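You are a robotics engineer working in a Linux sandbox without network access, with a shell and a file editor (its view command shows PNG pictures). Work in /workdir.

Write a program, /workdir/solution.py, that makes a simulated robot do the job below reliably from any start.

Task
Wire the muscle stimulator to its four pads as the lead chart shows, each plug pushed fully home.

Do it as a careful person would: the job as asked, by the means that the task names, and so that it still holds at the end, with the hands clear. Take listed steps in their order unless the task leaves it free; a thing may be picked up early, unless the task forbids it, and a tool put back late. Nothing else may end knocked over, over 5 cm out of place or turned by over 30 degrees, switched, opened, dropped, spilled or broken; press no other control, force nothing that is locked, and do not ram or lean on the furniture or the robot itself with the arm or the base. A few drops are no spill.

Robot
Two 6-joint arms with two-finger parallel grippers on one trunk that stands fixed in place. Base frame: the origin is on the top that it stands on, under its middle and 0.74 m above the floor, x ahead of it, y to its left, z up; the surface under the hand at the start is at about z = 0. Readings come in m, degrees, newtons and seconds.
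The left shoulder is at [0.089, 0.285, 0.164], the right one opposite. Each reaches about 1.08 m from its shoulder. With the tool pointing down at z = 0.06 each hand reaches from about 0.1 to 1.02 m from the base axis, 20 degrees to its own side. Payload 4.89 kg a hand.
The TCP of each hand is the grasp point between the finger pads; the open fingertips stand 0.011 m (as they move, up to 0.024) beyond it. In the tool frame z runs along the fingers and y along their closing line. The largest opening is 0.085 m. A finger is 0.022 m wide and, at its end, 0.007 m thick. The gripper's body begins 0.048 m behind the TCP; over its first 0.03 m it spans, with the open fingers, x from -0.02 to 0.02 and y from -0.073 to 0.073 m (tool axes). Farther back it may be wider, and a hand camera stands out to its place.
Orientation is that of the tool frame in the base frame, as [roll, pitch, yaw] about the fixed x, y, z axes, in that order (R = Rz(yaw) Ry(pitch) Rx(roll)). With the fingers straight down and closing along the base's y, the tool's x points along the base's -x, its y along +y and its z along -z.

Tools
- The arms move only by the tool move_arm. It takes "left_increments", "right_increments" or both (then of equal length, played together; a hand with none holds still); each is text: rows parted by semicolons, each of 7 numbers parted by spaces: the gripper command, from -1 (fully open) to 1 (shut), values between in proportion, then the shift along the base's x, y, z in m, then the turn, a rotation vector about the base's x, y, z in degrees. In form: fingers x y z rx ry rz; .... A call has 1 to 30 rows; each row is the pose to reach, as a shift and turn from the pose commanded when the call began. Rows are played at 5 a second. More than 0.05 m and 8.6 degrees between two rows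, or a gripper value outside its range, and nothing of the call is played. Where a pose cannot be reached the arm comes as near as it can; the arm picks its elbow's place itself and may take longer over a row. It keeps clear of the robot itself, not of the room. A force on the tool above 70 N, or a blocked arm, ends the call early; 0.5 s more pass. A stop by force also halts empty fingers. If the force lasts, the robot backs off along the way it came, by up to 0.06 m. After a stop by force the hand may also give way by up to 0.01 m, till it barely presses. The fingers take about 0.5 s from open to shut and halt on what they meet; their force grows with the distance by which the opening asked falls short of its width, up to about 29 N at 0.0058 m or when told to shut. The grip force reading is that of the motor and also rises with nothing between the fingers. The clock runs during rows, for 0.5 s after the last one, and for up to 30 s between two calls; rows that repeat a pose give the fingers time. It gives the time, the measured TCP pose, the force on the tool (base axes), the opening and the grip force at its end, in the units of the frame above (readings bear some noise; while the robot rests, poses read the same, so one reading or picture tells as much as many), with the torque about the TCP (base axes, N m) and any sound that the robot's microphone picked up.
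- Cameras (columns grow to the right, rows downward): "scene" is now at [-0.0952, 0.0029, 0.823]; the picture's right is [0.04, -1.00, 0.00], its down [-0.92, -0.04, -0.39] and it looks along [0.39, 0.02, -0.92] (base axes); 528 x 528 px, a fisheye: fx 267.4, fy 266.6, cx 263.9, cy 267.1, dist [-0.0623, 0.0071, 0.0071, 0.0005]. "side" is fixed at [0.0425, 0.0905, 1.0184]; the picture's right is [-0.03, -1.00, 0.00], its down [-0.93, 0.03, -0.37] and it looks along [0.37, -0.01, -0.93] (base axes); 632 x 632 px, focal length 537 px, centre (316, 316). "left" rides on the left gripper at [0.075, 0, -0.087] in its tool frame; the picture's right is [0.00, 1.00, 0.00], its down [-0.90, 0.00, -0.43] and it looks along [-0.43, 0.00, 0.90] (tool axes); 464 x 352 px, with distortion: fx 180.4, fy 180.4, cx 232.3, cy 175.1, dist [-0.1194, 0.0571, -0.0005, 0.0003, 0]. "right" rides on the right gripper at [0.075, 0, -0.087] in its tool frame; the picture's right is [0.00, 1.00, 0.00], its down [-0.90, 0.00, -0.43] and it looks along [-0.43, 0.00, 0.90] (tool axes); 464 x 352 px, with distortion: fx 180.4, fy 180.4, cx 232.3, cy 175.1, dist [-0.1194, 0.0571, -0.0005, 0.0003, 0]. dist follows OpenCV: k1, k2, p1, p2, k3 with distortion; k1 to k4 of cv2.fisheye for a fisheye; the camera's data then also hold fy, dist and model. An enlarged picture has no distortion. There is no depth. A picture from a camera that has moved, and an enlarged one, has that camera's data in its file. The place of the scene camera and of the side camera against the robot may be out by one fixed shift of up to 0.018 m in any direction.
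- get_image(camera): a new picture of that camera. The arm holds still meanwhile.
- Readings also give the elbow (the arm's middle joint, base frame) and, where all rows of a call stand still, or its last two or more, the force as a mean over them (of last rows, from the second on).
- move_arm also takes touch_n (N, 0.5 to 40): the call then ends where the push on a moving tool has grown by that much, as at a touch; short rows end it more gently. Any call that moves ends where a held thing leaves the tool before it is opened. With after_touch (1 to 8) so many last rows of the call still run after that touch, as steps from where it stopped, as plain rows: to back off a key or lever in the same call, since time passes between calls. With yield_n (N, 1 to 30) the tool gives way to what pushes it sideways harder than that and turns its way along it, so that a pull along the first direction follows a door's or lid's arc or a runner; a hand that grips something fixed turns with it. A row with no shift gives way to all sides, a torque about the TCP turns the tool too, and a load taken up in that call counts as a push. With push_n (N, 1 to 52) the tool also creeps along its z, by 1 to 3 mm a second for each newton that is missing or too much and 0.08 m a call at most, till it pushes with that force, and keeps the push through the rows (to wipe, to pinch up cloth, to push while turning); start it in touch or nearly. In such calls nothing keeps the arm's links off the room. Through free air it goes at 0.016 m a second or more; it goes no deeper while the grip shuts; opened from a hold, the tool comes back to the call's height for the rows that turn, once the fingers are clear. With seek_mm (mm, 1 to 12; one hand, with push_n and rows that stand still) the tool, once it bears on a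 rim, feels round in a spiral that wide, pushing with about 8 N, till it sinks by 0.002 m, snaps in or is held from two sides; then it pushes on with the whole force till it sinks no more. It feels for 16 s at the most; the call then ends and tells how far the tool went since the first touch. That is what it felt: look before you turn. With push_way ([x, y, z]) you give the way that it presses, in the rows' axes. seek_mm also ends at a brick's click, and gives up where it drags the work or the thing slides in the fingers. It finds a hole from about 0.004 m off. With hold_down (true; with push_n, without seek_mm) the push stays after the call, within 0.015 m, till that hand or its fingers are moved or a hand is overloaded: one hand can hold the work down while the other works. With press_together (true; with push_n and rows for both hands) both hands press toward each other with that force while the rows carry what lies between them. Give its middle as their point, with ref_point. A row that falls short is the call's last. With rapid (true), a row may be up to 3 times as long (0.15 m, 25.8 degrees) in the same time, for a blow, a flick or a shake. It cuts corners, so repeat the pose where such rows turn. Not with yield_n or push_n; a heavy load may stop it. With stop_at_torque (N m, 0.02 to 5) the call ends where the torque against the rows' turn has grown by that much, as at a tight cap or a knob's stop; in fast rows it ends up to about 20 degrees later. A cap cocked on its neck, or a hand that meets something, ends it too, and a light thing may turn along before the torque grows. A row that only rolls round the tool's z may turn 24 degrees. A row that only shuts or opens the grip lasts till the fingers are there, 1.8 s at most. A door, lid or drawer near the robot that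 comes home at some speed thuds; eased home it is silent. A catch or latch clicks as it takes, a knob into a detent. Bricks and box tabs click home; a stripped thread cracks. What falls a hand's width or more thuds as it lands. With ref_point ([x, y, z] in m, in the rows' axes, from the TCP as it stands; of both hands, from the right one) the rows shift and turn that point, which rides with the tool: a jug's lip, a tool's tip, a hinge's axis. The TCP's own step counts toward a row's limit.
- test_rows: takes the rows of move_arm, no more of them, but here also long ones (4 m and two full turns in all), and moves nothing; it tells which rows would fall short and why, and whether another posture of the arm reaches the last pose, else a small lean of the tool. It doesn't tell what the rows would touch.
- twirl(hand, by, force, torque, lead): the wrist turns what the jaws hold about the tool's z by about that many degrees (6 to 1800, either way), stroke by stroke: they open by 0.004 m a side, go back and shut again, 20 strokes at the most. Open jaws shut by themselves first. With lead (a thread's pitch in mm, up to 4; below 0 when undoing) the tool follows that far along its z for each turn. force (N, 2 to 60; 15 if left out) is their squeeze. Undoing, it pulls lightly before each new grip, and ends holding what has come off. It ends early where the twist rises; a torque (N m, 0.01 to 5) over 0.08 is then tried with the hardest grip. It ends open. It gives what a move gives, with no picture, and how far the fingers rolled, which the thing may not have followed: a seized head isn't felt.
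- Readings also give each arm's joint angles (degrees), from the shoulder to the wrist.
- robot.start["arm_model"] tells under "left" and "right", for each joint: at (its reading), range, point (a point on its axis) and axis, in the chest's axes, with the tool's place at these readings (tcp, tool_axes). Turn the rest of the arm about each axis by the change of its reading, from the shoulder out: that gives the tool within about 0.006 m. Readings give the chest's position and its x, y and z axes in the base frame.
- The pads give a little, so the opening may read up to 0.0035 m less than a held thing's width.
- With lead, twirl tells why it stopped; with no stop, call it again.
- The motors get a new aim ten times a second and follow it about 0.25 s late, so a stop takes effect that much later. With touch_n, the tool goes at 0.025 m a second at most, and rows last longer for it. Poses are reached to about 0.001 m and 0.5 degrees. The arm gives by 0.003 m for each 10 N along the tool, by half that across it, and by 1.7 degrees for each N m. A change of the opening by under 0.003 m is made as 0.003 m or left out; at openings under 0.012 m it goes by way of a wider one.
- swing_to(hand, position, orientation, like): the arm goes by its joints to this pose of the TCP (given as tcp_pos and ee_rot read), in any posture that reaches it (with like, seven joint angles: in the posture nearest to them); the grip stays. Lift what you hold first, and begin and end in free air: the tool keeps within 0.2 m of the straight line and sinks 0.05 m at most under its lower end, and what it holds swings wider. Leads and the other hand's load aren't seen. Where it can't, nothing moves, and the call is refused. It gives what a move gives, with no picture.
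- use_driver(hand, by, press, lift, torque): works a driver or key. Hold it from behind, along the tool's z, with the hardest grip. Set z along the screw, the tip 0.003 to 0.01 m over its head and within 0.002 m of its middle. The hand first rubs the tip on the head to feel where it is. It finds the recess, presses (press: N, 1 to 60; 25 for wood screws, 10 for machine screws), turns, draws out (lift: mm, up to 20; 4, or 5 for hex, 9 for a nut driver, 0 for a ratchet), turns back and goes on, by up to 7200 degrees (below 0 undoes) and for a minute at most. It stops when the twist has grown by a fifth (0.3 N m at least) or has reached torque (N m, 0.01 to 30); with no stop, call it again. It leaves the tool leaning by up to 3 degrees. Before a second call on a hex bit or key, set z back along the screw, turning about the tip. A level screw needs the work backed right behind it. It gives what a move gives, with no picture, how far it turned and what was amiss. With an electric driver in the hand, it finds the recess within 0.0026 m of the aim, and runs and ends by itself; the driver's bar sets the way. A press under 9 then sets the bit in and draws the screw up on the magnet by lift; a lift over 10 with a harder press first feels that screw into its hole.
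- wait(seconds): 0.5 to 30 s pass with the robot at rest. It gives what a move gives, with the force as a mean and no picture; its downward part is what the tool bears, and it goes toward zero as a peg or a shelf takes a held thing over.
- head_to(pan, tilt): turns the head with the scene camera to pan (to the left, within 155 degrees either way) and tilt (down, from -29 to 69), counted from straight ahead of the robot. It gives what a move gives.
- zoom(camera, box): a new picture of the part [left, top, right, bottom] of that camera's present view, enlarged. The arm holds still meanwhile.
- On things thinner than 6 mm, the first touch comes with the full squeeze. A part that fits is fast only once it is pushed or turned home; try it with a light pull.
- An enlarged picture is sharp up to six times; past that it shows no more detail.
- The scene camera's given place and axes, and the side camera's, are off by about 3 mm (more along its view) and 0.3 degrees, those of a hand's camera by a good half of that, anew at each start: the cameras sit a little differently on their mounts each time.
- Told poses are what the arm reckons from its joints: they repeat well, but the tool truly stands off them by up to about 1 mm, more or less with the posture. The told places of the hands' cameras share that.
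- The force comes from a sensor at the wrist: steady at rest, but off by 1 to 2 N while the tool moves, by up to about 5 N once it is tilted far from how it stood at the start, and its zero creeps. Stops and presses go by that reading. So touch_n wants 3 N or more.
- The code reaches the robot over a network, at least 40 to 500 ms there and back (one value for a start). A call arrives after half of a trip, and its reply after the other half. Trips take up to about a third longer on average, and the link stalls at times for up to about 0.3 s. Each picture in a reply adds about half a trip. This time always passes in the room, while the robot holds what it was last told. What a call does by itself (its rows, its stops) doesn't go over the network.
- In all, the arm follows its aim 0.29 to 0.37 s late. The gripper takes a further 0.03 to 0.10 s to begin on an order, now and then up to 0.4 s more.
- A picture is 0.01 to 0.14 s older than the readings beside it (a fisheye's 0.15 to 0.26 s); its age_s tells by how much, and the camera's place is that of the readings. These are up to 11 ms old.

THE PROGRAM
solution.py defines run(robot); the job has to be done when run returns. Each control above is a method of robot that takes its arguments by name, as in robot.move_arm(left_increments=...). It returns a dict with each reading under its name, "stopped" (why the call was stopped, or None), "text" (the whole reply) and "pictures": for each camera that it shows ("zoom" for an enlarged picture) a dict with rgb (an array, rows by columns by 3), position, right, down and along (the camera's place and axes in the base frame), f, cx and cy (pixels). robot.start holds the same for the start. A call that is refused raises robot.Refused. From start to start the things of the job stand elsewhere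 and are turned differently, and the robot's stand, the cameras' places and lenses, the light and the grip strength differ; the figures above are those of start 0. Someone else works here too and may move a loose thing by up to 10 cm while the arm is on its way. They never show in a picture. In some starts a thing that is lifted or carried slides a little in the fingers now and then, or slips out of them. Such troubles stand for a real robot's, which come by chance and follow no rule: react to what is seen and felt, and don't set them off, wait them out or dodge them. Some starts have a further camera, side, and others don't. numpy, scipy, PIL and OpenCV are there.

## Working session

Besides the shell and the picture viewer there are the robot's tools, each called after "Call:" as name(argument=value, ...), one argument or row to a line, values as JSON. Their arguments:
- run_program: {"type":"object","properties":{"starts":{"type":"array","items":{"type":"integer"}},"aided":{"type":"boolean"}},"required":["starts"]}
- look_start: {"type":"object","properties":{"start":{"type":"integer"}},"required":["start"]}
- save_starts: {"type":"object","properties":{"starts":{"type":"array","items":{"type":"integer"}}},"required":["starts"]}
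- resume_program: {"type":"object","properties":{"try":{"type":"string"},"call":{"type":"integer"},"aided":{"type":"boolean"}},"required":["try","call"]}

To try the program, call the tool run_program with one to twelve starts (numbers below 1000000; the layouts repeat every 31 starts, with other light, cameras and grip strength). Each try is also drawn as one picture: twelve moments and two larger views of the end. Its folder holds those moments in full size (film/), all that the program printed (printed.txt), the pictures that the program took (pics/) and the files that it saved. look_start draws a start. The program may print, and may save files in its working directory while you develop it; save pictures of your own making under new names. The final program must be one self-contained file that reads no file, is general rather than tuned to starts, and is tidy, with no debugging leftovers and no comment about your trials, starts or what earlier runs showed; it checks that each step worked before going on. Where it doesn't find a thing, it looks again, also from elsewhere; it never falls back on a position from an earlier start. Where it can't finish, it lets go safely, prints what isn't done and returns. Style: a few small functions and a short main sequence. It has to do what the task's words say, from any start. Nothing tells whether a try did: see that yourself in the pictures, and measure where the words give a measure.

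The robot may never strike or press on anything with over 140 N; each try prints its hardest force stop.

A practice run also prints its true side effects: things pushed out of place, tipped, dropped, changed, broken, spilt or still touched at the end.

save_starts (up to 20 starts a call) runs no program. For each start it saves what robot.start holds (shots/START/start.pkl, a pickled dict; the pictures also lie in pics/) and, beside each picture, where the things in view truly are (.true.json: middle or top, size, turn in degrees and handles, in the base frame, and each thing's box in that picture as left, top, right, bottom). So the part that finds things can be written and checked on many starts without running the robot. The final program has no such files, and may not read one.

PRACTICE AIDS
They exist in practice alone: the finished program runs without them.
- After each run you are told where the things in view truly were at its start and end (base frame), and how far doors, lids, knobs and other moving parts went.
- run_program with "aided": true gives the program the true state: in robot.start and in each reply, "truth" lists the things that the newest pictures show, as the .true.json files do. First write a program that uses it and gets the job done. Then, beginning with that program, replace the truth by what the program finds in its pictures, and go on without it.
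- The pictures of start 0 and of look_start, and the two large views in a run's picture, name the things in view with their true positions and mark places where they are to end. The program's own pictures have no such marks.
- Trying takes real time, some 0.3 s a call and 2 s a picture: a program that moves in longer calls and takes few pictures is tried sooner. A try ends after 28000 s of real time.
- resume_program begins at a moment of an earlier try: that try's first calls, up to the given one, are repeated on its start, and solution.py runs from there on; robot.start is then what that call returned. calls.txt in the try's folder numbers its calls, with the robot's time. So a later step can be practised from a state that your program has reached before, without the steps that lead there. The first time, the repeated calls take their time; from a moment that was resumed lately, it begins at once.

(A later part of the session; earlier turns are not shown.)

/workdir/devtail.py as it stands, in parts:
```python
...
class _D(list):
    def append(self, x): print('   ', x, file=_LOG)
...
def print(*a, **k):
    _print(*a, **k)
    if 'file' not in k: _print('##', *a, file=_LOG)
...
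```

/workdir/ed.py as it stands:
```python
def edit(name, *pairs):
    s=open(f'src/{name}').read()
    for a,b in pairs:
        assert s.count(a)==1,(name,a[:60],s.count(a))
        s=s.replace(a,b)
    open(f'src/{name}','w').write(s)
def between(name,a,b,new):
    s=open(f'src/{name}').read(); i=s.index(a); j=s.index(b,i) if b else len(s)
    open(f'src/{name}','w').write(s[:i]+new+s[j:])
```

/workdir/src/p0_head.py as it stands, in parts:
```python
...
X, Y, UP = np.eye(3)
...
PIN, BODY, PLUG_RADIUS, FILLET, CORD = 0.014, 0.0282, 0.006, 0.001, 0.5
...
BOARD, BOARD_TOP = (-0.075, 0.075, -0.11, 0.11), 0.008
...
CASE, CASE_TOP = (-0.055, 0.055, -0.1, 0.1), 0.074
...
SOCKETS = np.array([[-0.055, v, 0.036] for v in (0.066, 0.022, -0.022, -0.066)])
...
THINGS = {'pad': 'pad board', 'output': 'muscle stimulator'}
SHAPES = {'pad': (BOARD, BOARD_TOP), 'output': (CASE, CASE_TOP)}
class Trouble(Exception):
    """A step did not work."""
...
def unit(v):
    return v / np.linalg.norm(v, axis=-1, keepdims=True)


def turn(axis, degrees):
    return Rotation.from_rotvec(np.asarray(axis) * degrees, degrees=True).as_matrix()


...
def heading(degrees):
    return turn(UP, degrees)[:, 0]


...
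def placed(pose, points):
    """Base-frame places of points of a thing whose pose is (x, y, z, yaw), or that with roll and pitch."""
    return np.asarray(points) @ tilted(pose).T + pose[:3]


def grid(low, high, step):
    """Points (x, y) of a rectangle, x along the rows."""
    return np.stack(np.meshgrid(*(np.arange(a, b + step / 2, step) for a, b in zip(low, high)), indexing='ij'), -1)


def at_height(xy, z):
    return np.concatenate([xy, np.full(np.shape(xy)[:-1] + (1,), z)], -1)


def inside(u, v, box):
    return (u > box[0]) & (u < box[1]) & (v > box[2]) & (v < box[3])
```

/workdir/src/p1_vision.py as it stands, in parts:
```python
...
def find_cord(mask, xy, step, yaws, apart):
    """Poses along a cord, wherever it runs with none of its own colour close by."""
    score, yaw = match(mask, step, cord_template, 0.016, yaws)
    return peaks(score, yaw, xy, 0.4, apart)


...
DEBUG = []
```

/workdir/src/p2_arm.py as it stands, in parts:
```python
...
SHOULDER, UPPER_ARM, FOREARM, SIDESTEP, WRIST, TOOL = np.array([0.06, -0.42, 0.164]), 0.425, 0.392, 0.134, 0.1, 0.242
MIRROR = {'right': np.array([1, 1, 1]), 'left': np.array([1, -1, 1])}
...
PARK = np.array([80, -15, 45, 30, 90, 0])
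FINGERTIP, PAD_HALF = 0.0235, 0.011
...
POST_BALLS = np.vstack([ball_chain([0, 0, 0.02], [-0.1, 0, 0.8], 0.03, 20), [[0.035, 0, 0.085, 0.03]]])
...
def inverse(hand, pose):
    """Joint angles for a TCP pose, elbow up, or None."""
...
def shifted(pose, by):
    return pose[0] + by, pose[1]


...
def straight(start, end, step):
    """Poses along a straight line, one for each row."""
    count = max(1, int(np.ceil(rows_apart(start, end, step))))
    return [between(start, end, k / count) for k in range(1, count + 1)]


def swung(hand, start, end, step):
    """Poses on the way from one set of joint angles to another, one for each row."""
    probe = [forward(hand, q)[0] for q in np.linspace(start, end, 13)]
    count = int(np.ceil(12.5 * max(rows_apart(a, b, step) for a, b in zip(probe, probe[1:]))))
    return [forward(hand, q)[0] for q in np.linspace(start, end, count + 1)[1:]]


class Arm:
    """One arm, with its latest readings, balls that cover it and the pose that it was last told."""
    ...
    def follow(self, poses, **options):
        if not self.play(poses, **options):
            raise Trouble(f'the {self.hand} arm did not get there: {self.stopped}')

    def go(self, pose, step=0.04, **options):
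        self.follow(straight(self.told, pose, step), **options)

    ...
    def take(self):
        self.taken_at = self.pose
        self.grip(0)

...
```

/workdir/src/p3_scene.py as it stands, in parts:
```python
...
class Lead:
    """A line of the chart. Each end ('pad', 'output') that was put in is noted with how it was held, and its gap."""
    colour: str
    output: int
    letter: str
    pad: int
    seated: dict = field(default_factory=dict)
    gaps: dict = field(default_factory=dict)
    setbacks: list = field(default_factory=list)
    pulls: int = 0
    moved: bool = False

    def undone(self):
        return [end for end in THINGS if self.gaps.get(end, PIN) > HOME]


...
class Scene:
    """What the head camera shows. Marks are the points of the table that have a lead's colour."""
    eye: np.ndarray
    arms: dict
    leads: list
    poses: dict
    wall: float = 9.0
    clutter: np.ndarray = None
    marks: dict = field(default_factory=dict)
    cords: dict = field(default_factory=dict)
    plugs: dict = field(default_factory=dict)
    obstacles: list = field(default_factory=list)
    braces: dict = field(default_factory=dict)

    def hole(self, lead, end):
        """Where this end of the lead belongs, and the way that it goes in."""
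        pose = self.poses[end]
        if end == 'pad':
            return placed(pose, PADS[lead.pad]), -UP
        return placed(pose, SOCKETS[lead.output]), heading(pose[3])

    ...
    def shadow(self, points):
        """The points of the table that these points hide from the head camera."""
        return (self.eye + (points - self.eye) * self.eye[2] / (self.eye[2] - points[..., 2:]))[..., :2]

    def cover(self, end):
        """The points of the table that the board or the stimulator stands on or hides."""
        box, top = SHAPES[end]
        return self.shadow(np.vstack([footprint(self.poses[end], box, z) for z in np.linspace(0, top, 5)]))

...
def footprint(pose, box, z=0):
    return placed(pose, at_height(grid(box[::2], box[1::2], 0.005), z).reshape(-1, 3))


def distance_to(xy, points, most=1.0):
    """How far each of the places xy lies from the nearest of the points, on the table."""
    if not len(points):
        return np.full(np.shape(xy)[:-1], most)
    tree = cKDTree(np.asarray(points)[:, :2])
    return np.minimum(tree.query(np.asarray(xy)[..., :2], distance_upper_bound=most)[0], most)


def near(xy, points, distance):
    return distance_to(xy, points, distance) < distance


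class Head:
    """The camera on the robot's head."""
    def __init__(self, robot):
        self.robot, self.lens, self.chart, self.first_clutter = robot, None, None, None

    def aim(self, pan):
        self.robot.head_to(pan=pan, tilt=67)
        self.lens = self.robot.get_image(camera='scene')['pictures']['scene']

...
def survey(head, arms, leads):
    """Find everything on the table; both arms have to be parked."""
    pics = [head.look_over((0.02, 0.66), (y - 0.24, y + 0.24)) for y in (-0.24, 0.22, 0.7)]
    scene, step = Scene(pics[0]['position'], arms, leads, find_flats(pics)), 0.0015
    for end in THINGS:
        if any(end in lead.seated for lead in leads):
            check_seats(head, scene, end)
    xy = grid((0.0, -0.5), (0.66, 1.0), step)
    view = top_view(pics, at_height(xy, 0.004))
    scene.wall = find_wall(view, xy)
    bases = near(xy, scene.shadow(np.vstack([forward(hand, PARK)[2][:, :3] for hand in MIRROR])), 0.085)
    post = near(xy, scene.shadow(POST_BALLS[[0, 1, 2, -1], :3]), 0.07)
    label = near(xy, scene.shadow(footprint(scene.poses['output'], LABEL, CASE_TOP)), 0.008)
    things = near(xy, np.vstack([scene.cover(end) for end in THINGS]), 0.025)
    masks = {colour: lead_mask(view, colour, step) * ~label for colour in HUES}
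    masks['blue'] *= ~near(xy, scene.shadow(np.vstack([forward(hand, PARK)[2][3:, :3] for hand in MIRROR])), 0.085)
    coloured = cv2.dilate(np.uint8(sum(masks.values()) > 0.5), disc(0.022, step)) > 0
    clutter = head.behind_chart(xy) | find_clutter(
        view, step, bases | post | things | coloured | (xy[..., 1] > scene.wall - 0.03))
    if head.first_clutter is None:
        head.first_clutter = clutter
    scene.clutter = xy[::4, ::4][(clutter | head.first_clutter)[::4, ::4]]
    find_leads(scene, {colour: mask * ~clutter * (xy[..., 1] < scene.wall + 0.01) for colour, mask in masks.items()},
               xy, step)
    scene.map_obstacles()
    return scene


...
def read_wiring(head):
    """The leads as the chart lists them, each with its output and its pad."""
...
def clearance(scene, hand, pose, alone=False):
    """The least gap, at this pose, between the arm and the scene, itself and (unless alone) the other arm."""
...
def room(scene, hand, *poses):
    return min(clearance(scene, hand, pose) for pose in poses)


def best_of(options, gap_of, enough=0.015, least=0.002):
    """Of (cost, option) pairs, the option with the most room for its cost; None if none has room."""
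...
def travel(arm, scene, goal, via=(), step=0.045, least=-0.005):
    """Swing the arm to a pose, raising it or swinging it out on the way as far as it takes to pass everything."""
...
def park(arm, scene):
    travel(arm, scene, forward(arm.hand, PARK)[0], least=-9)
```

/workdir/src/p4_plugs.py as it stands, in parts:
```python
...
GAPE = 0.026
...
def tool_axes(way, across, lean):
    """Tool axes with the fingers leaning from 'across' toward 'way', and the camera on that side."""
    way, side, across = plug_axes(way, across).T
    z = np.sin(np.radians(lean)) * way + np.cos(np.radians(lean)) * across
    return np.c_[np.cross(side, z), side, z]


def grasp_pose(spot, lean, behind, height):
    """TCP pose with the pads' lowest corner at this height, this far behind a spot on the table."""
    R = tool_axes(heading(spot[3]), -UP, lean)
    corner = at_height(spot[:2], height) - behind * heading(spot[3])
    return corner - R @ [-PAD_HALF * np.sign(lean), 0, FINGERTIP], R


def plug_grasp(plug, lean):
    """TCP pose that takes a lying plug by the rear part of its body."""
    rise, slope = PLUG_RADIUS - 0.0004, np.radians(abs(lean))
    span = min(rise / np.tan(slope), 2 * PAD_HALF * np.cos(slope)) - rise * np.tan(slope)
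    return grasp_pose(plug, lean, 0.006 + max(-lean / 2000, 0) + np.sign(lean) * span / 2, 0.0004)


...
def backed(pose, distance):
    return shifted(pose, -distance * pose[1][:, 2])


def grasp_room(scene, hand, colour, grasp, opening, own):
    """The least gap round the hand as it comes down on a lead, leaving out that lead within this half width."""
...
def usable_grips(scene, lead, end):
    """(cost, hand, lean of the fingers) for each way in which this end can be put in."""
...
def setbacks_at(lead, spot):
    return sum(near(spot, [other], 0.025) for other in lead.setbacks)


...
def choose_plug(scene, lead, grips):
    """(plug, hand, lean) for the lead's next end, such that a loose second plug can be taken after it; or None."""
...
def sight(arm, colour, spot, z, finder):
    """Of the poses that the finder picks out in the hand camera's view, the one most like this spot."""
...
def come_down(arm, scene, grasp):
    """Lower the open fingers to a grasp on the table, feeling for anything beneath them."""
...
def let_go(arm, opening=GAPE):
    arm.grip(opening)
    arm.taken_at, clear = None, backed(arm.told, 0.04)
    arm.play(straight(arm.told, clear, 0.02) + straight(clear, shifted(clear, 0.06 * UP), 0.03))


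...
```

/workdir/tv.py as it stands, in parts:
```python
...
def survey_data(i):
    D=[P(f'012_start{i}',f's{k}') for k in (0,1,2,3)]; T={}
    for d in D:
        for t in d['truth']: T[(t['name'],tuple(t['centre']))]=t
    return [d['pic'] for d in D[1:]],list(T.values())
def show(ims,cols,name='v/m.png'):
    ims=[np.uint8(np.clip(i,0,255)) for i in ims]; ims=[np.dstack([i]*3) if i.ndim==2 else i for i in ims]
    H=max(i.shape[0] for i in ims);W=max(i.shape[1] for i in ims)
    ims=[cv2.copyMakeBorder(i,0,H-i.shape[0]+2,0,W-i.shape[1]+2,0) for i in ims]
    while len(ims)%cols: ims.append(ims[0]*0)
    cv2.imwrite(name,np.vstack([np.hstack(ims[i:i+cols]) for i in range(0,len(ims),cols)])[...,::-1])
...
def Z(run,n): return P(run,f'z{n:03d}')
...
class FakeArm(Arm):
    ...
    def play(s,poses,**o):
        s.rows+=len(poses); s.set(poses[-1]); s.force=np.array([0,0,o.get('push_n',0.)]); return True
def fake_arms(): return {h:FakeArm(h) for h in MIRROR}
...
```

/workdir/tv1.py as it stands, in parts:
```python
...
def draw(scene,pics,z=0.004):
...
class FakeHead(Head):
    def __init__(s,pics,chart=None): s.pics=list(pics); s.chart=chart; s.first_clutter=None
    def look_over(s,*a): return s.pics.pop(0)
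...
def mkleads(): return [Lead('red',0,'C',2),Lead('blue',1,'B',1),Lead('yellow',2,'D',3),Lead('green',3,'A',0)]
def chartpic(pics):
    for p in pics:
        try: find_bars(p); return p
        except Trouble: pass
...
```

```bash
cd /workdir && grep -n -A12 "def unbrace" src_021/p4_plugs.py; sed -n 1,400p runs/021_start0/log.txt | grep -n -E "brace|push_home|withdraw" | cut -c1-220 | sed -n 1,24p; cat sw.py; head -c 1500 runs/021_start0/calls.txt
```

```text
269:def unbrace(scene):
270-    for arm in scene.arms.values():
271-        if arm.opening == 0.004 and arm.pose[0][2] < 0.2:
272-            clear = shifted(arm.pose, 0.018 * UP)
273-            arm.play([clear] + straight(clear, backed(clear, 0.06), 0.03))
274-            park(arm, scene)
275-
276-
277-def find_hole(arm, hold, hole, way, across):
278-    """Try the pin lightly at and round the aim; True once it enters."""
279-    for miss in MISSES:
280-        aim = hole + plug_axes(way, across)[:, 1:] @ miss / 1000
281-        arm.follow([entry_pose(hold, aim, way, across, -0.003)])
55:35 t58 push_home<plug_in<take_step r [0.1613 0.1162 0.0603] [-180, 42, -90] F [-1.6, -1.8, 24.4] w 0.0122 28.2 
57:36 t60 push_home<plug_in<take_step r [0.1612 0.1159 0.0599] [-180, 41, -90] F [0.3, 0.1, -1.5] w 0.0122 29.2 
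59:37 z015 look<push_home<plug_in right real 166
63:40 t69 travel<park<withdraw r [ 0.0701 -0.0681  0.6104] [176, 9, -111] F [0.1, 0.7, 0.1] w 0.0255 0.0 
64:41 t71 travel<park<withdraw r [-0.0397 -0.2129  0.6721] [-180, 0, -100] F [0.4, 0.2, -0.2] w 0.0255 0.0 
85:54 t94 push_home<push_again<take_step r [0.1611 0.1143 0.0566] [-180, 41, -90] F [-0.7, -1.2, 14.2] w 0.0122 28.5 
87:55 t96 push_home<push_again<take_step r [0.1611 0.1143 0.0571] [-180, 41, -90] F [0.7, -0.1, 0.2] w 0.0122 28.6 
89:56 z022 look<push_home<push_again right real 238
93:59 t106 travel<park<withdraw r [ 0.0849 -0.0387  0.59  ] [176, 11, -111] F [0.9, 0.6, 0.3] w 0.0255 0.1 
94:60 t108 travel<park<withdraw r [-0.0402 -0.2135  0.672 ] [-180, 0, -100] F [0.3, 0.0, 0.1] w 0.0255 0.1 
126:80 t145 travel<brace<plug_in l [0.3842 0.1252 0.3921] [172, -19, -134] F [0.0, 0.5, 1.3] w 0.0049 0.0 
127:81 t148 travel<brace<plug_in l [0.4448 0.159  0.1591] [148, -16, -85] F [-1.2, 0.7, 0.7] w 0.0049 0.1 
128:82 t150 brace<plug_in<take_step l [0.4153 0.1423 0.1103] [149, -17, -85] F [-0.6, 0.5, 0.4] w 0.0049 0.0 
129:83 t153 brace<plug_in<take_step l [0.419  0.1421 0.0961] [149, -17, -85] F [4.1, -3.3, 23.5] w 0.008 5.8 
133:86 t158 push_home<plug_in<take_step r [0.2835 0.2498 0.0559] [180, -6, 8] F [-16.5, -0.6, -0.3] w 0.0122 28.6 
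135:87 t159 push_home<plug_in<take_step r [0.2835 0.2498 0.0559] [-180, -6, 8] F [-1.2, 0.5, -0.7] w 0.0122 29.3 
137:88 z033 look<push_home<plug_in right real 412
141:91 t165 unbrace<withdraw<take_step l [0.4445 0.1606 0.1547] [149, -17, -85] F [-1.2, 0.6, 1.1] w 0.0049 0.0 
142:92 t171 travel<park<unbrace l [0.3003 0.1413 0.5031] [180, -14, -154] F [0.1, 0.1, 1.5] w 0.0049 0.1 
143:93 t175 travel<park<unbrace l [-0.04    0.2135  0.6714] [180, 0, 100] F [0.4, 0.4, 1.3] w 0.0049 0.1 
144:94 t180 travel<park<withdraw r [-0.0284 -0.1748  0.6621] [-180, 0, -95] F [0.6, 0.3, 0.0] w 0.0262 0.0 
145:95 t181 travel<park<withdraw r [-0.0393 -0.2135  0.672 ] [-180, 0, -100] F [0.4, 0.6, 0.4] w 0.0262 0.0 
182:117 t214 push_home<plug_in<take_step r [0.2293 0.0199 0.0556] [-180, 42, -90] F [-0.2, -0.5, 16.3] w 0.0118 29.3 
184:118 t216 push_home<plug_in<take_step r [0.2293 0.0198 0.0556] [-180, 42, -90] F [1.1, 1.1, 1.6] w 0.0118 28.5 
from tv1 import *
def synth(x,y,yaw,bx=0.27):
    sc=Scene(np.array([-0.095,0,0.82]),fake_arms(),mkleads(),{'pad':np.array([bx,y-0.24,0,0.]),'output':np.array([x,y,0,yaw])},y+0.42)
    sc.clutter=footprint(np.array([x+0.19,y-0.19,0,0.]),(-0.064,0.1,-0.15,0.15))[::4,:2]; sc.map_obstacles(); return sc
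def hold_of(lean):
    R=tool_axes(X,-UP,lean); back=0.006 if lean>0 else 0.012
    drop=PLUG_RADIUS-0.0004-PAD_HALF*abs(np.sin(np.radians(lean)))
    return np.array([0,0,FINGERTIP-drop])+back*(X@R), X@R
def allballs(hand,pose):
    q=inverse(hand,pose); return np.vstack([hand_balls(pose),*forward(hand,q)[1:]])
def braces(sc,hand):
    case=sc.poses['output']; out=[]
    for v,side,lean,yaw in product((-0.07,0,0.07),range(-120,121,30),(15,35,55),(-90,0,90,180)):
        spot=placed(case,[0.03,v,CASE_TOP+0.015]); R=turn(heading(side+90),lean)@tool_axes(heading(yaw),-UP,0); pose=(spot-FINGERTIP*R[:,2],R)
        if clearance(sc,hand,pose)>0 and stretch(hand,pose)<0.97: out.append(((v,side,lean,yaw),allballs(hand,pose)))
    return out
if __name__=='__main__':
  for y in (0.2,0.35,0.4,0.45,0.5,0.55):
    for x in (0.30,0.34,0.38):
        sc=synth(x,y,0.); line=f'{x} {y} '
        for hand in ('right','left'):
            B=braces(sc,OTHER[hand]); BB=np.array([b for _,b in B]); line+=f' | {hand[0]} '
            for l in sc.leads[::3]:
                h,w=sc.hole(l,'output'); best=(-99,0,0,None)
                for lean,roll in product((7,-5,-12),range(-50,51,10)):
                    pose=entry_pose(hold_of(lean),h,w,turn(w,roll)@-UP,0.008); g=clearance(sc,hand,pose)
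                    if g<-0.008 or stretch(hand,pose)>0.98 or not len(B): continue
                    b=allballs(hand,pose); d=(cdist(BB.reshape(-1,4)[:,:3],b[:,:3])-BB.reshape(-1,4)[:,3:]-b[:,3]).reshape(len(B),-1).min(1)-0.028
                    s=min(d.max(),0.03,g+0.03)-abs(lean-7)/5000-abs(roll)/20000
                    if s*1e3>best[0]: best=(s*1e3,lean,roll,B[d.argmax()][0][:3])
                line+=f'{best[0]:4.0f} {best[1]:3d} {best[2]:3d} {str(best[3]).replace(" ",""):16s}'
        print(line)
1 3.8 s move_arm
2 7.1 s move_arm
3 9.9 s move_arm
4 13.7 s move_arm
5 15.1 s head_to
6 15.4 s get_image
7 15.9 s zoom
8 16.6 s zoom
9 17.1 s zoom
10 17.6 s zoom
11 18.9 s zoom
12 19.5 s zoom
13 20.0 s zoom
14 20.6 s zoom
15 28.5 s move_arm
16 30.0 s move_arm
17 30.3 s zoom
18 32.2 s move_arm
19 34.3 s move_arm
20 34.7 s zoom
21 36.3 s move_arm
22 38.1 s move_arm
23 38.5 s zoom
24 43.7 s move_arm
25 44.1 s zoom
26 46.1 s move_arm
27 46.5 s zoom
28 47.0 s zoom
29 48.7 s move_arm
30 49.9 s move_arm
31 52.0 s move_arm
32 53.2 s move_arm
33 54.4 s move_arm
34 56.7 s move_arm
35 58.3 s move_arm
36 59.5 s move_arm
37 59.8 s zoom
38 61.4 s move_arm
39 63.3 s move_arm
40 68.6 s move_arm
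41 71.2 s move_arm
42 71.6 s zoom
43 72.1 s zoom
44 72.6 s zoom
45 73.8 s zoom
46 80.1 s move_arm
47 83.8 s move_arm
48 84.2 s zoom
49 86.2 s move_arm
50 86.6 s zoom
51 88.2 s move_arm
52 90.7 s move_arm
53 92.1 s move_arm
54 93.6 s move_arm
55 95.7 s move_arm
56 96.0 s zoom
57 98.5 s move_arm
58 100.4 s move_arm
59 105.6 s move_arm
60 108.3 s move_arm
61 108.7 s zoom
62 109.2 s zoom
63 109.7 s zoom
64 111.0 s zoom
65 117.6 s move_arm
66 117.9 s zoom
67 119.8 s move_arm
68 121.9 s move_arm
69 122.3 s zoom
70 123.9 s move_arm
71 125.7 s move_arm
72 126.0 s zoom
73 131.3 s move_arm
74 133.7 s move_arm
75 134.0 s zoom
76 135.9 s move_arm
77 136.2 s zoom
78 136.8 s zoom
79 139.1 s move_arm
80 145.1 s move_arm
81 148.4 s move_arm
82 150.0 s move_arm
83 152.9 s move_arm
84 154.1 s move_arm
85 156.4 s move_a
```

```bash
cd /workdir && python - <<'E'
from tv import *
last=None
for n in range(1,172):
    z=Z('021_start0',n)
    s=[(t['name'][:3],t['centre'][:2],t['yaw']) for t in (z['truth'] or []) if t['name'] in ('muscle stimulator',)]
    if s and s!=last: print(n,z['who'],s); last=s
E
python - <<'E'
from ed import *
edit('p3_scene.py',
 ("    pulls: int = 0\n","    snags: int = 0\n"),
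 ("    wall: float = 9.0\n","    first: 'Scene' = None\n    wall: float = 9.0\n"),
 ("self.robot, self.lens, self.chart, self.first_clutter = robot, None, None, None","self.robot, self.lens, self.chart, self.first = robot, None, None, None"),
 ("""    if head.first_clutter is None:
        head.first_clutter = clutter
    scene.clutter = xy[::4, ::4][(clutter | head.first_clutter)[::4, ::4]]
""","""    scene.clutter = xy[::4, ::4][clutter[::4, ::4]]
    scene.first = head.first = head.first or scene
    scene.clutter = np.unique(np.vstack([scene.clutter, scene.first.clutter]), axis=0)
"""),
 ("for hand in MIRROR])), 0.085)\n    post","for hand in MIRROR])), 0.11)\n    post"),
)
E
cat > src/p5_cords.py <<'E'


# ---------------------------------------------------------------- moving things out of the way

PINCH = 0.016
FEET = [(SHOULDER * mirror * [1, 1, 0], 0.075) for mirror in MIRROR.values()] + [(0.02 * X, 0.045)]


def pinch_pose(spot, flip, lean, height=0.0):
    return grasp_pose(spot + [0, 0, 0, flip], lean, 0, height)


def is_plug(scene, lead, spot):
    return any(spot is plug for plug in scene.plugs[lead.colour])


def choose_pinch(scene, lead, places):
    """(hand, spot, stance, step) for taking a lead at one of the (cost, spot, step) places, with room for that step."""
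    options = [(cost + abs(lean) / 4000 + 0.004 * (spot[1] * MIRROR[hand][1] > 0.15) + 0.02 * setbacks_at(lead, spot),
                (hand, spot, (flip, lean), step))
               for (cost, spot, step), hand, flip, lean in product(places, MIRROR, (0, 180), (0, -20, 20))]

    def gap(option):
        hand, spot, stance, step = option
        grasp, widths = pinch_pose(spot, *stance), (GAPE, 0.011) if is_plug(scene, lead, spot) else (PINCH, 0.006)
        return min(grasp_room(scene, hand, lead.colour, grasp, *widths), clearance(scene, hand, shifted(grasp, step)))
    choice = best_of(options, gap)
    if choice is None:
        raise Trouble('there is no room to take it')
    return choice


def pinch(arm, scene, lead, spot, stance):
    """Take a lead between the fingertips."""
    arm.opening = GAPE if is_plug(scene, lead, spot) else PINCH
    travel(arm, scene, backed(pinch_pose(spot, *stance), 0.09))
    if is_plug(scene, lead, spot):
        spot = sight(arm, lead.colour, spot, PLUG_RADIUS, find_plugs)
    else:
        spot = sight(arm, lead.colour, spot, 0.0015, lambda *view: find_cord(*view, 0.003))
    come_down(arm, scene, pinch_pose(spot, *stance, -0.001))
    arm.take()
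    if not 0.0012 < arm.width < 0.0135:
        raise Trouble('it is not in the fingers')


def pinned_by(scene, lead):
    """The pose of the board or the stimulator, if a lead that still lies as it was found may run under it."""
    for end, (box, _) in SHAPES.items():
        covered = scene.cover(end) if lead.snags else footprint(scene.poses[end], box)
        if not (lead.moved or lead.seated) and near(scene.marks[lead.colour], covered, 0.008).any():
            return scene.poses[end]
    return None


def choose_lift(scene, lead):
    """(hand, spot, stance, length of cord to the nearest loose plug) for lifting a lead.

    It is best taken mid-cord, but close to a loose plug if it is half wired or has to be drawn from under something.
    """
    marks, plugs, weight = scene.marks[lead.colour], scene.plugs[lead.colour], pinned_by(scene, lead)
    if not len(marks):
        raise Trouble('it is not in view')
    farthest = distance_to(marks, scene.hole(lead, *lead.seated)[:1]).argmax() if lead.seated else marks[:, 0].argmin()
    places = []
    for spot in scene.cords[lead.colour] + plugs:
        hang = distance_to(spot, plugs or [marks[farthest]])
        if weight is None:
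            places.append((abs(hang - (0.09 if lead.seated else CORD / 2)) / 5, spot, 0.35 * UP))
        elif hang < 0.09:
            places.append(((abs(hang - 0.04) + abs(spot[1] - weight[1])) / 5, spot, 0.35 * UP))
    hand, spot, stance, _ = choose_pinch(scene, lead, places)
    return hand, spot, stance, min(distance_to(spot, plugs or [marks[farthest]]), CORD / 2)


def landings(scene, lead, length):
    """(cost, place) pairs: free places for the plugs of a lead whose cord is laid out along the place's heading."""
    hard = np.vstack([scene.clutter, POST_BALLS[[0, -1], :2]]
                     + [footprint(scene.poses[end], box)[:, :2] for end, (box, _) in SHAPES.items()])
    soft = np.vstack([marks for colour, marks in scene.marks.items() if colour != lead.colour])
    xy = grid((0.12, -0.34), (0.5, 0.3), 0.02).reshape(-1, 2)
    far = distance_to(xy, scene.hole(lead, 'pad')[:1])
    for yaw in range(-90, 91, 15):
        line = xy[:, None] + np.linspace(-0.035, length + 0.02, 10)[:, None] * heading(yaw)[:2]
        gaps = [distance_to(line, points, 0.1) for points in (hard, soft)]
        plugs, cord = np.minimum(*gaps)[:, :3].min(1), gaps[0].min(1)
        costs = (np.maximum(0.075 - plugs, 0) + np.maximum(max(0.05, length - 0.2) - cord, 0) / 2
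                 + np.maximum(far - 0.25, 0) / 10 + np.maximum(0.04 - gaps[1], 0).mean(1) / 3 + abs(yaw) / 30000)
        for k in np.flatnonzero((plugs > 0.035) & (cord > 0.015) & (far < 0.42)):
            yield costs[k], np.r_[xy[k], 0, yaw]


def plan_carry(scene, lead, grips, hand, grasp, hang):
    """Poses that lift a pinched cord, carry it over everything and lay it out where its plugs can be taken."""
    drop = hang if lead.seated else CORD - hang
    height, length = min(drop + 0.19, 0.52), min(drop, 0.33)
    top = next(pose for z in (height, height - 0.06, 0.35) if inverse(hand, pose := shifted(grasp, z * UP)) is not None)
    anchors = [scene.hole(lead, end)[0] for end in lead.seated]

    def poses(option):
        place, side = option
        R, way = tool_axes(heading(place[3] + side), -UP, 0), heading(place[3])
        corners = [top, (at_height(place[:2], top[0][2]), R), (at_height(place[:2], drop + 0.04), R),
                   (at_height(place[:2], 0.032 if hang > 0.07 else 0.06) + (length + 0.02) * way, R)]
        return [pose for a, b in zip(corners, corners[1:]) for pose in straight(a, b, 0.025)]

    def gap(option):
        plugs = [option[0] + [*side * heading(option[0][3] + 90), 180] for side in (-0.025, 0.025)]
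        gaps = [max(room(scene, taker, *(backed(plug_grasp(plug, lean), distance) for distance in (0, 0.09)))
                    for _, taker, lean in sorted(choices)[:3]) for plug in plugs for choices in grips.values()]
        if min(gaps) < 0:
            return -1
        path = poses(option)
        slack = [CORD - hang - 0.04 - np.linalg.norm(pose[0] - anchor) for pose in path for anchor in anchors]
        return min(*gaps, room(scene, hand, *path[::-2]), *slack)
    options = sorted(landings(scene, lead, length), key=lambda pair: pair[0])[:400]
    choice = best_of([(cost, (place, side)) for cost, place in options for side in (90, -90)], gap)
    if choice is None:
        raise Trouble('there is no free place for it')
    DEBUG.append(('landing', choice))
    return [top] + poses(choice)


def move_lead(scene, lead, hand, spot, stance, path):
    """Lift a lead, feeling whether it snags, and carry it to where its plugs can be taken."""
    arm = scene.arms[hand]
    pinch(arm, scene, lead, spot, stance)
    if not arm.play(straight(arm.told, path[0], 0.03), touch_n=5 + 1.5 * min(lead.snags, 2)):
        lead.snags += 1
        if arm.width > 0.001:
            arm.play(straight(arm.told, shifted(arm.taken_at, 0.015 * UP), 0.02))
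        let_go(arm, PINCH)
        raise Trouble('it does not come up freely')
    lead.moved = True
    arm.follow(path[1:])
    let_go(arm, GAPE if is_plug(scene, lead, spot) else PINCH)


def foot_touched(scene, lead):
    """The foot of the robot that a lead lies against or very close to, or None."""
    for foot, radius in FEET:
        if near(scene.marks[lead.colour], scene.shadow(np.linspace(foot, foot + 0.1 * UP, 6)), radius + 0.022).sum() > 5:
            return foot
    return None


def choose_tug(scene, lead):
    """(hand, spot, stance, step) for drawing a lead's cord away from the robot's foot."""
    foot, marks = foot_touched(scene, lead), scene.marks[lead.colour]
    closest = marks[distance_to(marks, [foot]).argmin()]
    return choose_pinch(scene, lead, [
        (distance_to(spot, [closest]) / 5 + abs(veer) / 10000, spot,
         turn(UP, veer) @ unit(spot[:3] - foot) * 0.07 + 0.015 * UP)
        for spot, veer in product(scene.cords[lead.colour], (0, -40, 40)) if near(spot, [closest], 0.17)])


def tug_cord(scene, lead, hand, spot, stance, step):
    """Draw a wired cord aside, gently enough to leave its plugs in."""
    arm = scene.arms[hand]
    lead.setbacks.append(spot[:2])
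    pinch(arm, scene, lead, spot, stance)
    arm.play(straight(arm.told, shifted(arm.told, step), 0.01), touch_n=4)
    let_go(arm, PINCH)


def plan_slide(scene):
    """(hand, pose, stroke) for sliding the stimulator back a little, if no hand fits between it and the robot."""
    case = scene.poses['output']
    way, blockers = heading(case[3]), np.vstack([at_height(scene.clutter, 0), footprint(scene.poses['pad'], BOARD)])
    u, v, _ = ((blockers - case[:3]) @ turn(UP, case[3])).T
    stroke = min(0.245 - distance_to(placed(case, SOCKETS), [foot for foot, _ in FEET]).min(),
                 scene.first.poses['output'][0] + 0.038 - case[0],
                 u[inside(u, v, (CASE[1], 1, CASE[2], CASE[3]))].min(initial=1) - CASE[1] - 0.005)
    if stroke < 0.018:
        return None
    options = []
    for hand, lean, aside in product(MIRROR, (8, 18, 28), range(-45, 46, 15)):
        R = tool_axes(way, turn(way, aside) @ -UP, lean)
        pose = placed(case, [CASE[0] - 0.03, 0, 0.028]) - R @ [PAD_HALF, 0, FINGERTIP], R
        options.append((abs(aside) / 10000, (hand, pose, stroke)))
    return best_of(options, lambda option: room(scene, option[0], option[1], backed(option[1], 0.09)), least=-0.005)


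def slide_back(scene, _, hand, pose, stroke):
    """Feel for the stimulator's front with shut fingers, and push it back by this stroke."""
    arm, way = scene.arms[hand], heading(scene.poses['output'][3])
    arm.opening = 0
    travel(arm, scene, backed(pose, 0.09), least=-0.01)
    arm.go(pose, 0.02, touch_n=6)
    if arm.play(straight(arm.told, shifted(arm.told, 0.06 * way), 0.003), touch_n=4):
        raise Trouble('the stimulator is not where it was')
    arm.go(shifted(arm.told, (stroke - 0.003) * way), 0.003, touch_n=20)
E
cat > src/p6_main.py <<'E'


# ---------------------------------------------------------------- the job

MOST_STEPS = 40


def open_work(scene):
    """The leads that need work, the most urgent first; once all are wired, those that lie against the robot."""
    def urgency(lead):
        marks = scene.marks[lead.colour]
        in_the_way = near(marks, footprint(scene.poses['output'], (-0.18, -0.05, -0.11, 0.11)), 0.005).sum() > 50
        left = not len(marks) or marks[:, 1].mean() > scene.poses['pad'][1] + 0.1
        return len(lead.setbacks) // 3, not lead.seated, pinned_by(scene, lead) is None, not in_the_way, left, lead.output
    return sorted([lead for lead in scene.leads if lead.undone()]
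                  or [lead for lead in scene.leads if foot_touched(scene, lead) is not None], key=urgency)


def plan_step(scene, lead):
    """What to do next for a lead: the place that is concerned, the action and its further arguments."""
    if not lead.undone():
        choice = choose_tug(scene, lead)
        return choice[1], tug_cord, choice
    end, case = lead.undone()[0], scene.poses['output']
    if end in lead.seated:
        return scene.hole(lead, end)[0], push_again, [end]
    if not setbacks_at(lead, case) and (choice := plan_slide(scene)):
        return case, slide_back, choice
    grips = {end: usable_grips(scene, lead, end) for end in THINGS if end not in lead.seated}
    if choice := choose_plug(scene, lead, grips):
        return choice[0], plug_in, choice
    hand, spot, stance, hang = choose_lift(scene, lead)
    DEBUG.append(('pinch', hand, spot, stance, hang))
    return spot, move_lead, (hand, spot, stance, plan_carry(scene, lead, grips, hand, pinch_pose(spot, *stance), hang))


def put_back(arm, scene):
    arm.play(straight(arm.told, shifted(arm.told, 0.03 * UP), 0.02))
    travel(arm, scene, shifted(arm.taken_at, 0.04 * UP), step=0.03)
    arm.play(straight(arm.told, shifted(arm.taken_at, 0.003 * UP), 0.005), touch_n=6)


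def withdraw(scene):
    """Put back what a hand still holds, lift the hands clear and park both arms."""
    arms = sorted(scene.arms.values(), key=lambda arm: not arm.bracing)
    for arm in arms:
        if arm.taken_at is not None and arm.width > 0.001:
            with suppress(Trouble):
                put_back(arm, scene)
        if arm.bracing:
            arm.bracing, clear = False, shifted(arm.pose, 0.018 * UP)
            arm.play([clear] + straight(clear, backed(clear, 0.06), 0.03))
        elif arm.opening == 0 or arm.pose[0][2] < 0.1:
            let_go(arm)
    for arm in arms + arms:
        if abs(arm.q - PARK).max() > 3:
            with suppress(Trouble):
                park(arm, scene)


def take_step(scene):
    """Do one step for the most urgent lead that allows one."""
    for lead in open_work(scene):
        try:
            place, action, arguments = plan_step(scene, lead)
        except Trouble as trouble:
            print(f'{lead.colour} lead: {trouble}')
            continue
        DEBUG.append(('work', lead.colour, lead.undone(), action.__name__, place, arguments[1:] if action is plug_in else arguments[2:] if action in (slide_back, tug_cord) else ''))
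        try:
            action(scene, lead, *arguments)
        except Trouble as trouble:
            print(f'{lead.colour} lead: {trouble}')
            lead.setbacks.append(place[:2])
        return withdraw(scene)
    raise Trouble('no lead can be worked on')


def clear_the_view(arms):
    """Raise the arms that are not parked, then swing them to where they park."""
    arms = [arm for arm in arms.values() if abs(arm.q - PARK).max() > 3]
    for arm in arms:
        arm.opening = GAPE
        arm.play(swung(arm.hand, arm.q, np.r_[arm.q[0], PARK[1:]], 0.045))
    for arm in arms:
        arm.play(swung(arm.hand, arm.q, PARK, 0.045))


def report(leads):
    """Print what is left undone."""
    ends = [f'the {lead.colour} lead into {f"pad {lead.letter}" if end == "pad" else f"output {lead.output + 1}"}'
            for lead in leads for end in lead.undone()]
    print('Not done:', ', '.join(ends) or ('a cord still lies against the robot' if leads else 'none of the wiring'))


def run(robot):
    arms, head, leads = {hand: Arm(robot, hand) for hand in MIRROR}, Head(robot), []
    pans = [0, 15, -15, 30, 0, 8]
    head.aim(pans.pop(0))
    for _ in range(MOST_STEPS):
        try:
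            clear_the_view(arms)
            leads = leads or read_wiring(head)
            scene = survey(head, arms, leads)
            if not open_work(scene):
                return
            take_step(scene)
        except Trouble as trouble:
            print(trouble)
            if not pans:
                break
            head.aim(pans.pop(0))
    report(leads)
E
sed -i 's/s.first_clutter=None/s.first=None/' tv1.py
cat > plan.py <<'E'
from tv1 import *
def describe(sc):
    print('  ',sc.poses['pad'][[0,1,3]].round(2).tolist(),sc.poses['output'][[0,1,3]].round(2).tolist(),'order',[l.colour[0] for l in open_work(sc)])
    sl=plan_slide(sc)
    if sl: print('   slide',sl[0],round(sl[2],3),np.round(sl[1][1][:,2],2).tolist(),round(room(sc,sl[0],sl[1]),3))
    for l in sc.leads:
        t0=time.time(); sc.arms=fake_arms(); o='pinned ' if pinned_by(sc,l) is not None else ''; l.setbacks=[sc.poses['output'][:2]]
        try:
            DEBUG.clear(); pl,act,args=plan_step(sc,l); o+=act.__name__+' '
            if act is move_lead: o+=f'{args[0]} {args[1][:2].round(2).tolist()} {args[2]} hang {DEBUG[0][4]:.2f} land {DEBUG[1][1][0][[0,1,3]].round(2).tolist()}'
            else: o+=f'{args[1]} lean {args[2]}'
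        except Trouble as t: o+=str(t)
        print('  ',l.colour[:3],o,f'{time.time()-t0:.1f}s',flush=True)
if __name__=='__main__':
  ims=[]
  for i in map(int,sys.argv[1:]):
    pics,T=survey_data(i); ch=chartpic(pics)
    sc=survey(FakeHead(pics,ch),fake_arms(),mkleads()); print('start',i); ims.append(draw(sc,pics)); describe(sc)
  show(ims,2,f'v/p{sys.argv[1]}.png')
E
(python plan.py 0 1 2 3 4 5 > v/a.txt 2>&1 & python plan.py 6 7 8 9 10 > v/b.txt 2>&1; wait); cat v/a.txt v/b.txt
```

```text
12 look<carry<plug_in [('mus', [0.37, 0.195], -82.0)]
33 look<push_home<plug_in [('mus', [0.37, 0.195], -83.0)]
57 look<push_home<plug_in [('mus', [0.373, 0.196], -84.0)]
103 look<push_home<plug_in [('mus', [0.374, 0.196], -84.0)]
150 look<push_home<plug_in [('mus', [0.375, 0.196], -83.0)]
158 look<push_home<push_again [('mus', [0.384, 0.198], -87.0)]
start 0
   [0.2, 0.09, -3.0] [0.38, 0.2, 6.0] order ['r', 'b', 'y', 'g']
   red plug_in right lean 48 1.6s
   blu plug_in right lean 48 0.8s
   yel move_lead left [0.43, 0.37] (0, 0) hang 0.25 land [0.36, -0.02, -90.0] 1.8s
   gre move_lead left [0.54, 0.46] (0, 0) hang 0.24 land [0.36, -0.02, -75.0] 1.5s
start 1
   [0.33, 0.16, 6.0] [0.37, 0.42, 9.0] order ['r', 'b', 'y', 'g']
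   red move_lead right [0.55, 0.01] (180, -20) hang 0.25 land [0.12, 0.16, 60.0] 2.1s
   blu plug_in left lean 48 1.1s
   yel move_lead left [0.33, 0.7] (0, 0) hang 0.19 land [0.16, 0.02, -15.0] 14.1s
   gre move_lead left [0.48, 0.55] (180, 0) hang 0.24 land [0.12, 0.24, -75.0] 1.3s
start 2
   [0.3, 0.26, 6.0] [0.36, 0.5, -3.0] order ['g', 'r', 'b', 'y']
   red pinned move_lead right [0.15, 0.18] (0, 0) hang 0.04 land [0.46, -0.06, 0.0] 6.6s
   blu move_lead right [0.51, 0.02] (180, 0) hang 0.25 land [0.26, 0.04, -15.0] 5.3s
   yel move_lead left [0.53, 0.69] (0, 0) hang 0.24 land [0.5, -0.08, 15.0] 3.1s
   gre pinned move_lead left [0.24, 0.61] (180, 0) hang 0.06 land [0.48, -0.06, 0.0] 2.5s
start 3
   [0.18, 0.06, 18.0] [0.39, 0.2, -6.0] order ['g', 'r', 'b', 'y']
   red plug_in left lean 48 1.7s
   blu move_lead right [0.57, -0.29] (0, 0) hang 0.24 land [0.3, -0.14, -15.0] 1.4s
   yel move_lead left [0.45, 0.56] (180, -20) hang 0.20 land [0.36, -0.12, -30.0] 1.4s
   gre move_lead left [0.34, 0.41] (0, 0) hang 0.25 land [0.3, -0.12, -15.0] 1.6s
start 4
   [0.18, 0.22, -3.0] [0.37, 0.42, 9.0] order ['g', 'r', 'b', 'y']
   red move_lead left [0.52, -0.03] (180, -20) hang 0.22 land [0.36, 0.16, -60.0] 4.5s
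   blu plug_in left lean 48 0.9s
   yel move_lead left [0.35, 0.63] (0, 0) hang 0.17 land [0.12, -0.16, 45.0] 1.3s
   gre pinned move_lead left [0.24, 0.47] (0, 20) hang 0.00 land [0.12, -0.14, 30.0] 2.1s
start 5
   [0.23, 0.16, 6.0] [0.31, 0.4, 3.0] order ['r', 'b', 'y', 'g']
   slide right 0.038 [0.13, 0.26, -0.96] 0.022
   red plug_in right lean 48 1.5s
   blu move_lead right [0.41, -0.14] (0, 0) hang 0.25 land [0.16, -0.12, 30.0] 3.5s
   yel move_lead left [0.4, 0.65] (0, 0) hang 0.24 land [0.44, 0.04, -45.0] 1.8s
   gre move_lead left [0.56, 0.59] (180, 0) hang 0.24 land [0.44, 0.04, -45.0] 2.0s
start 6
   [0.25, 0.26, 3.0] [0.3, 0.49, -3.0] order ['g', 'r', 'b', 'y']
   red plug_in left lean 48 1.3s
   blu move_lead right [0.41, -0.04] (0, 0) hang 0.24 land [0.4, 0.04, 0.0] 1.1s
   yel its output is out of reach 0.8s
   gre pinned move_lead left [0.23, 0.66] (0, 0) hang 0.03 land [0.42, 0.04, -15.0] 1.4s
start 7
   [0.23, 0.15, -3.0] [0.34, 0.4, 0.0] order ['r', 'b', 'y', 'g']
   slide right 0.022 [0.14, 0.26, -0.96] 0.028
   red move_lead right [0.45, 0.08] (180, 0) hang 0.11 land [0.38, 0.02, 75.0] 5.3s
   blu move_lead right [0.4, -0.13] (0, 0) hang 0.25 land [0.16, -0.08, 0.0] 1.8s
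   yel move_lead left [0.39, 0.63] (180, 0) hang 0.25 land [0.38, 0.16, -90.0] 1.8s
   gre move_lead left [0.55, 0.65] (0, 0) hang 0.25 land [0.38, 0.16, -90.0] 1.9s
start 8
   [0.35, 0.16, 0.0] [0.39, 0.41, 3.0] order ['r', 'b', 'y', 'g']
   red pinned move_lead right [0.18, 0.08] (0, 0) hang 0.03 land [0.22, -0.04, -15.0] 1.8s
   blu move_lead right [0.61, -0.2] (0, 0) hang 0.24 land [0.46, -0.12, 0.0] 1.5s
   yel move_lead left [0.54, 0.59] (0, 0) hang 0.24 land [0.2, -0.08, 0.0] 1.1s
   gre move_lead left [0.44, 0.63] (0, -20) hang 0.25 land [0.5, -0.06, -30.0] 4.2s
start 9
   [0.27, -0.03, -6.0] [0.36, 0.22, 6.0] order ['g', 'r', 'b', 'y']
   red pinned move_lead right [0.26, -0.18] (180, 0) hang 0.03 land [0.12, -0.24, 0.0] 2.0s
   blu move_lead right [0.61, -0.28] (180, 0) hang 0.23 land [0.42, -0.28, -15.0] 1.0s
   yel move_lead left [0.59, 0.54] (0, 20) hang 0.25 land [0.12, -0.24, 90.0] 2.4s
   gre pinned move_lead right [0.21, 0.31] (0, 0) hang 0.04 land [0.12, 0.14, 60.0] 5.3s
start 10
   [0.21, -0.01, 0.0] [0.38, 0.19, -6.0] order ['g', 'r', 'b', 'y']
   red plug_in right lean 48 1.8s
   blu plug_in right lean 48 0.9s
   yel move_lead left [0.49, 0.34] (180, 0) hang 0.25 land [0.12, -0.22, 15.0] 0.9s
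   gre pinned move_lead right [0.17, 0.26] (0, 0) hang 0.04 land [0.14, -0.22, 0.0] 3.0s
```

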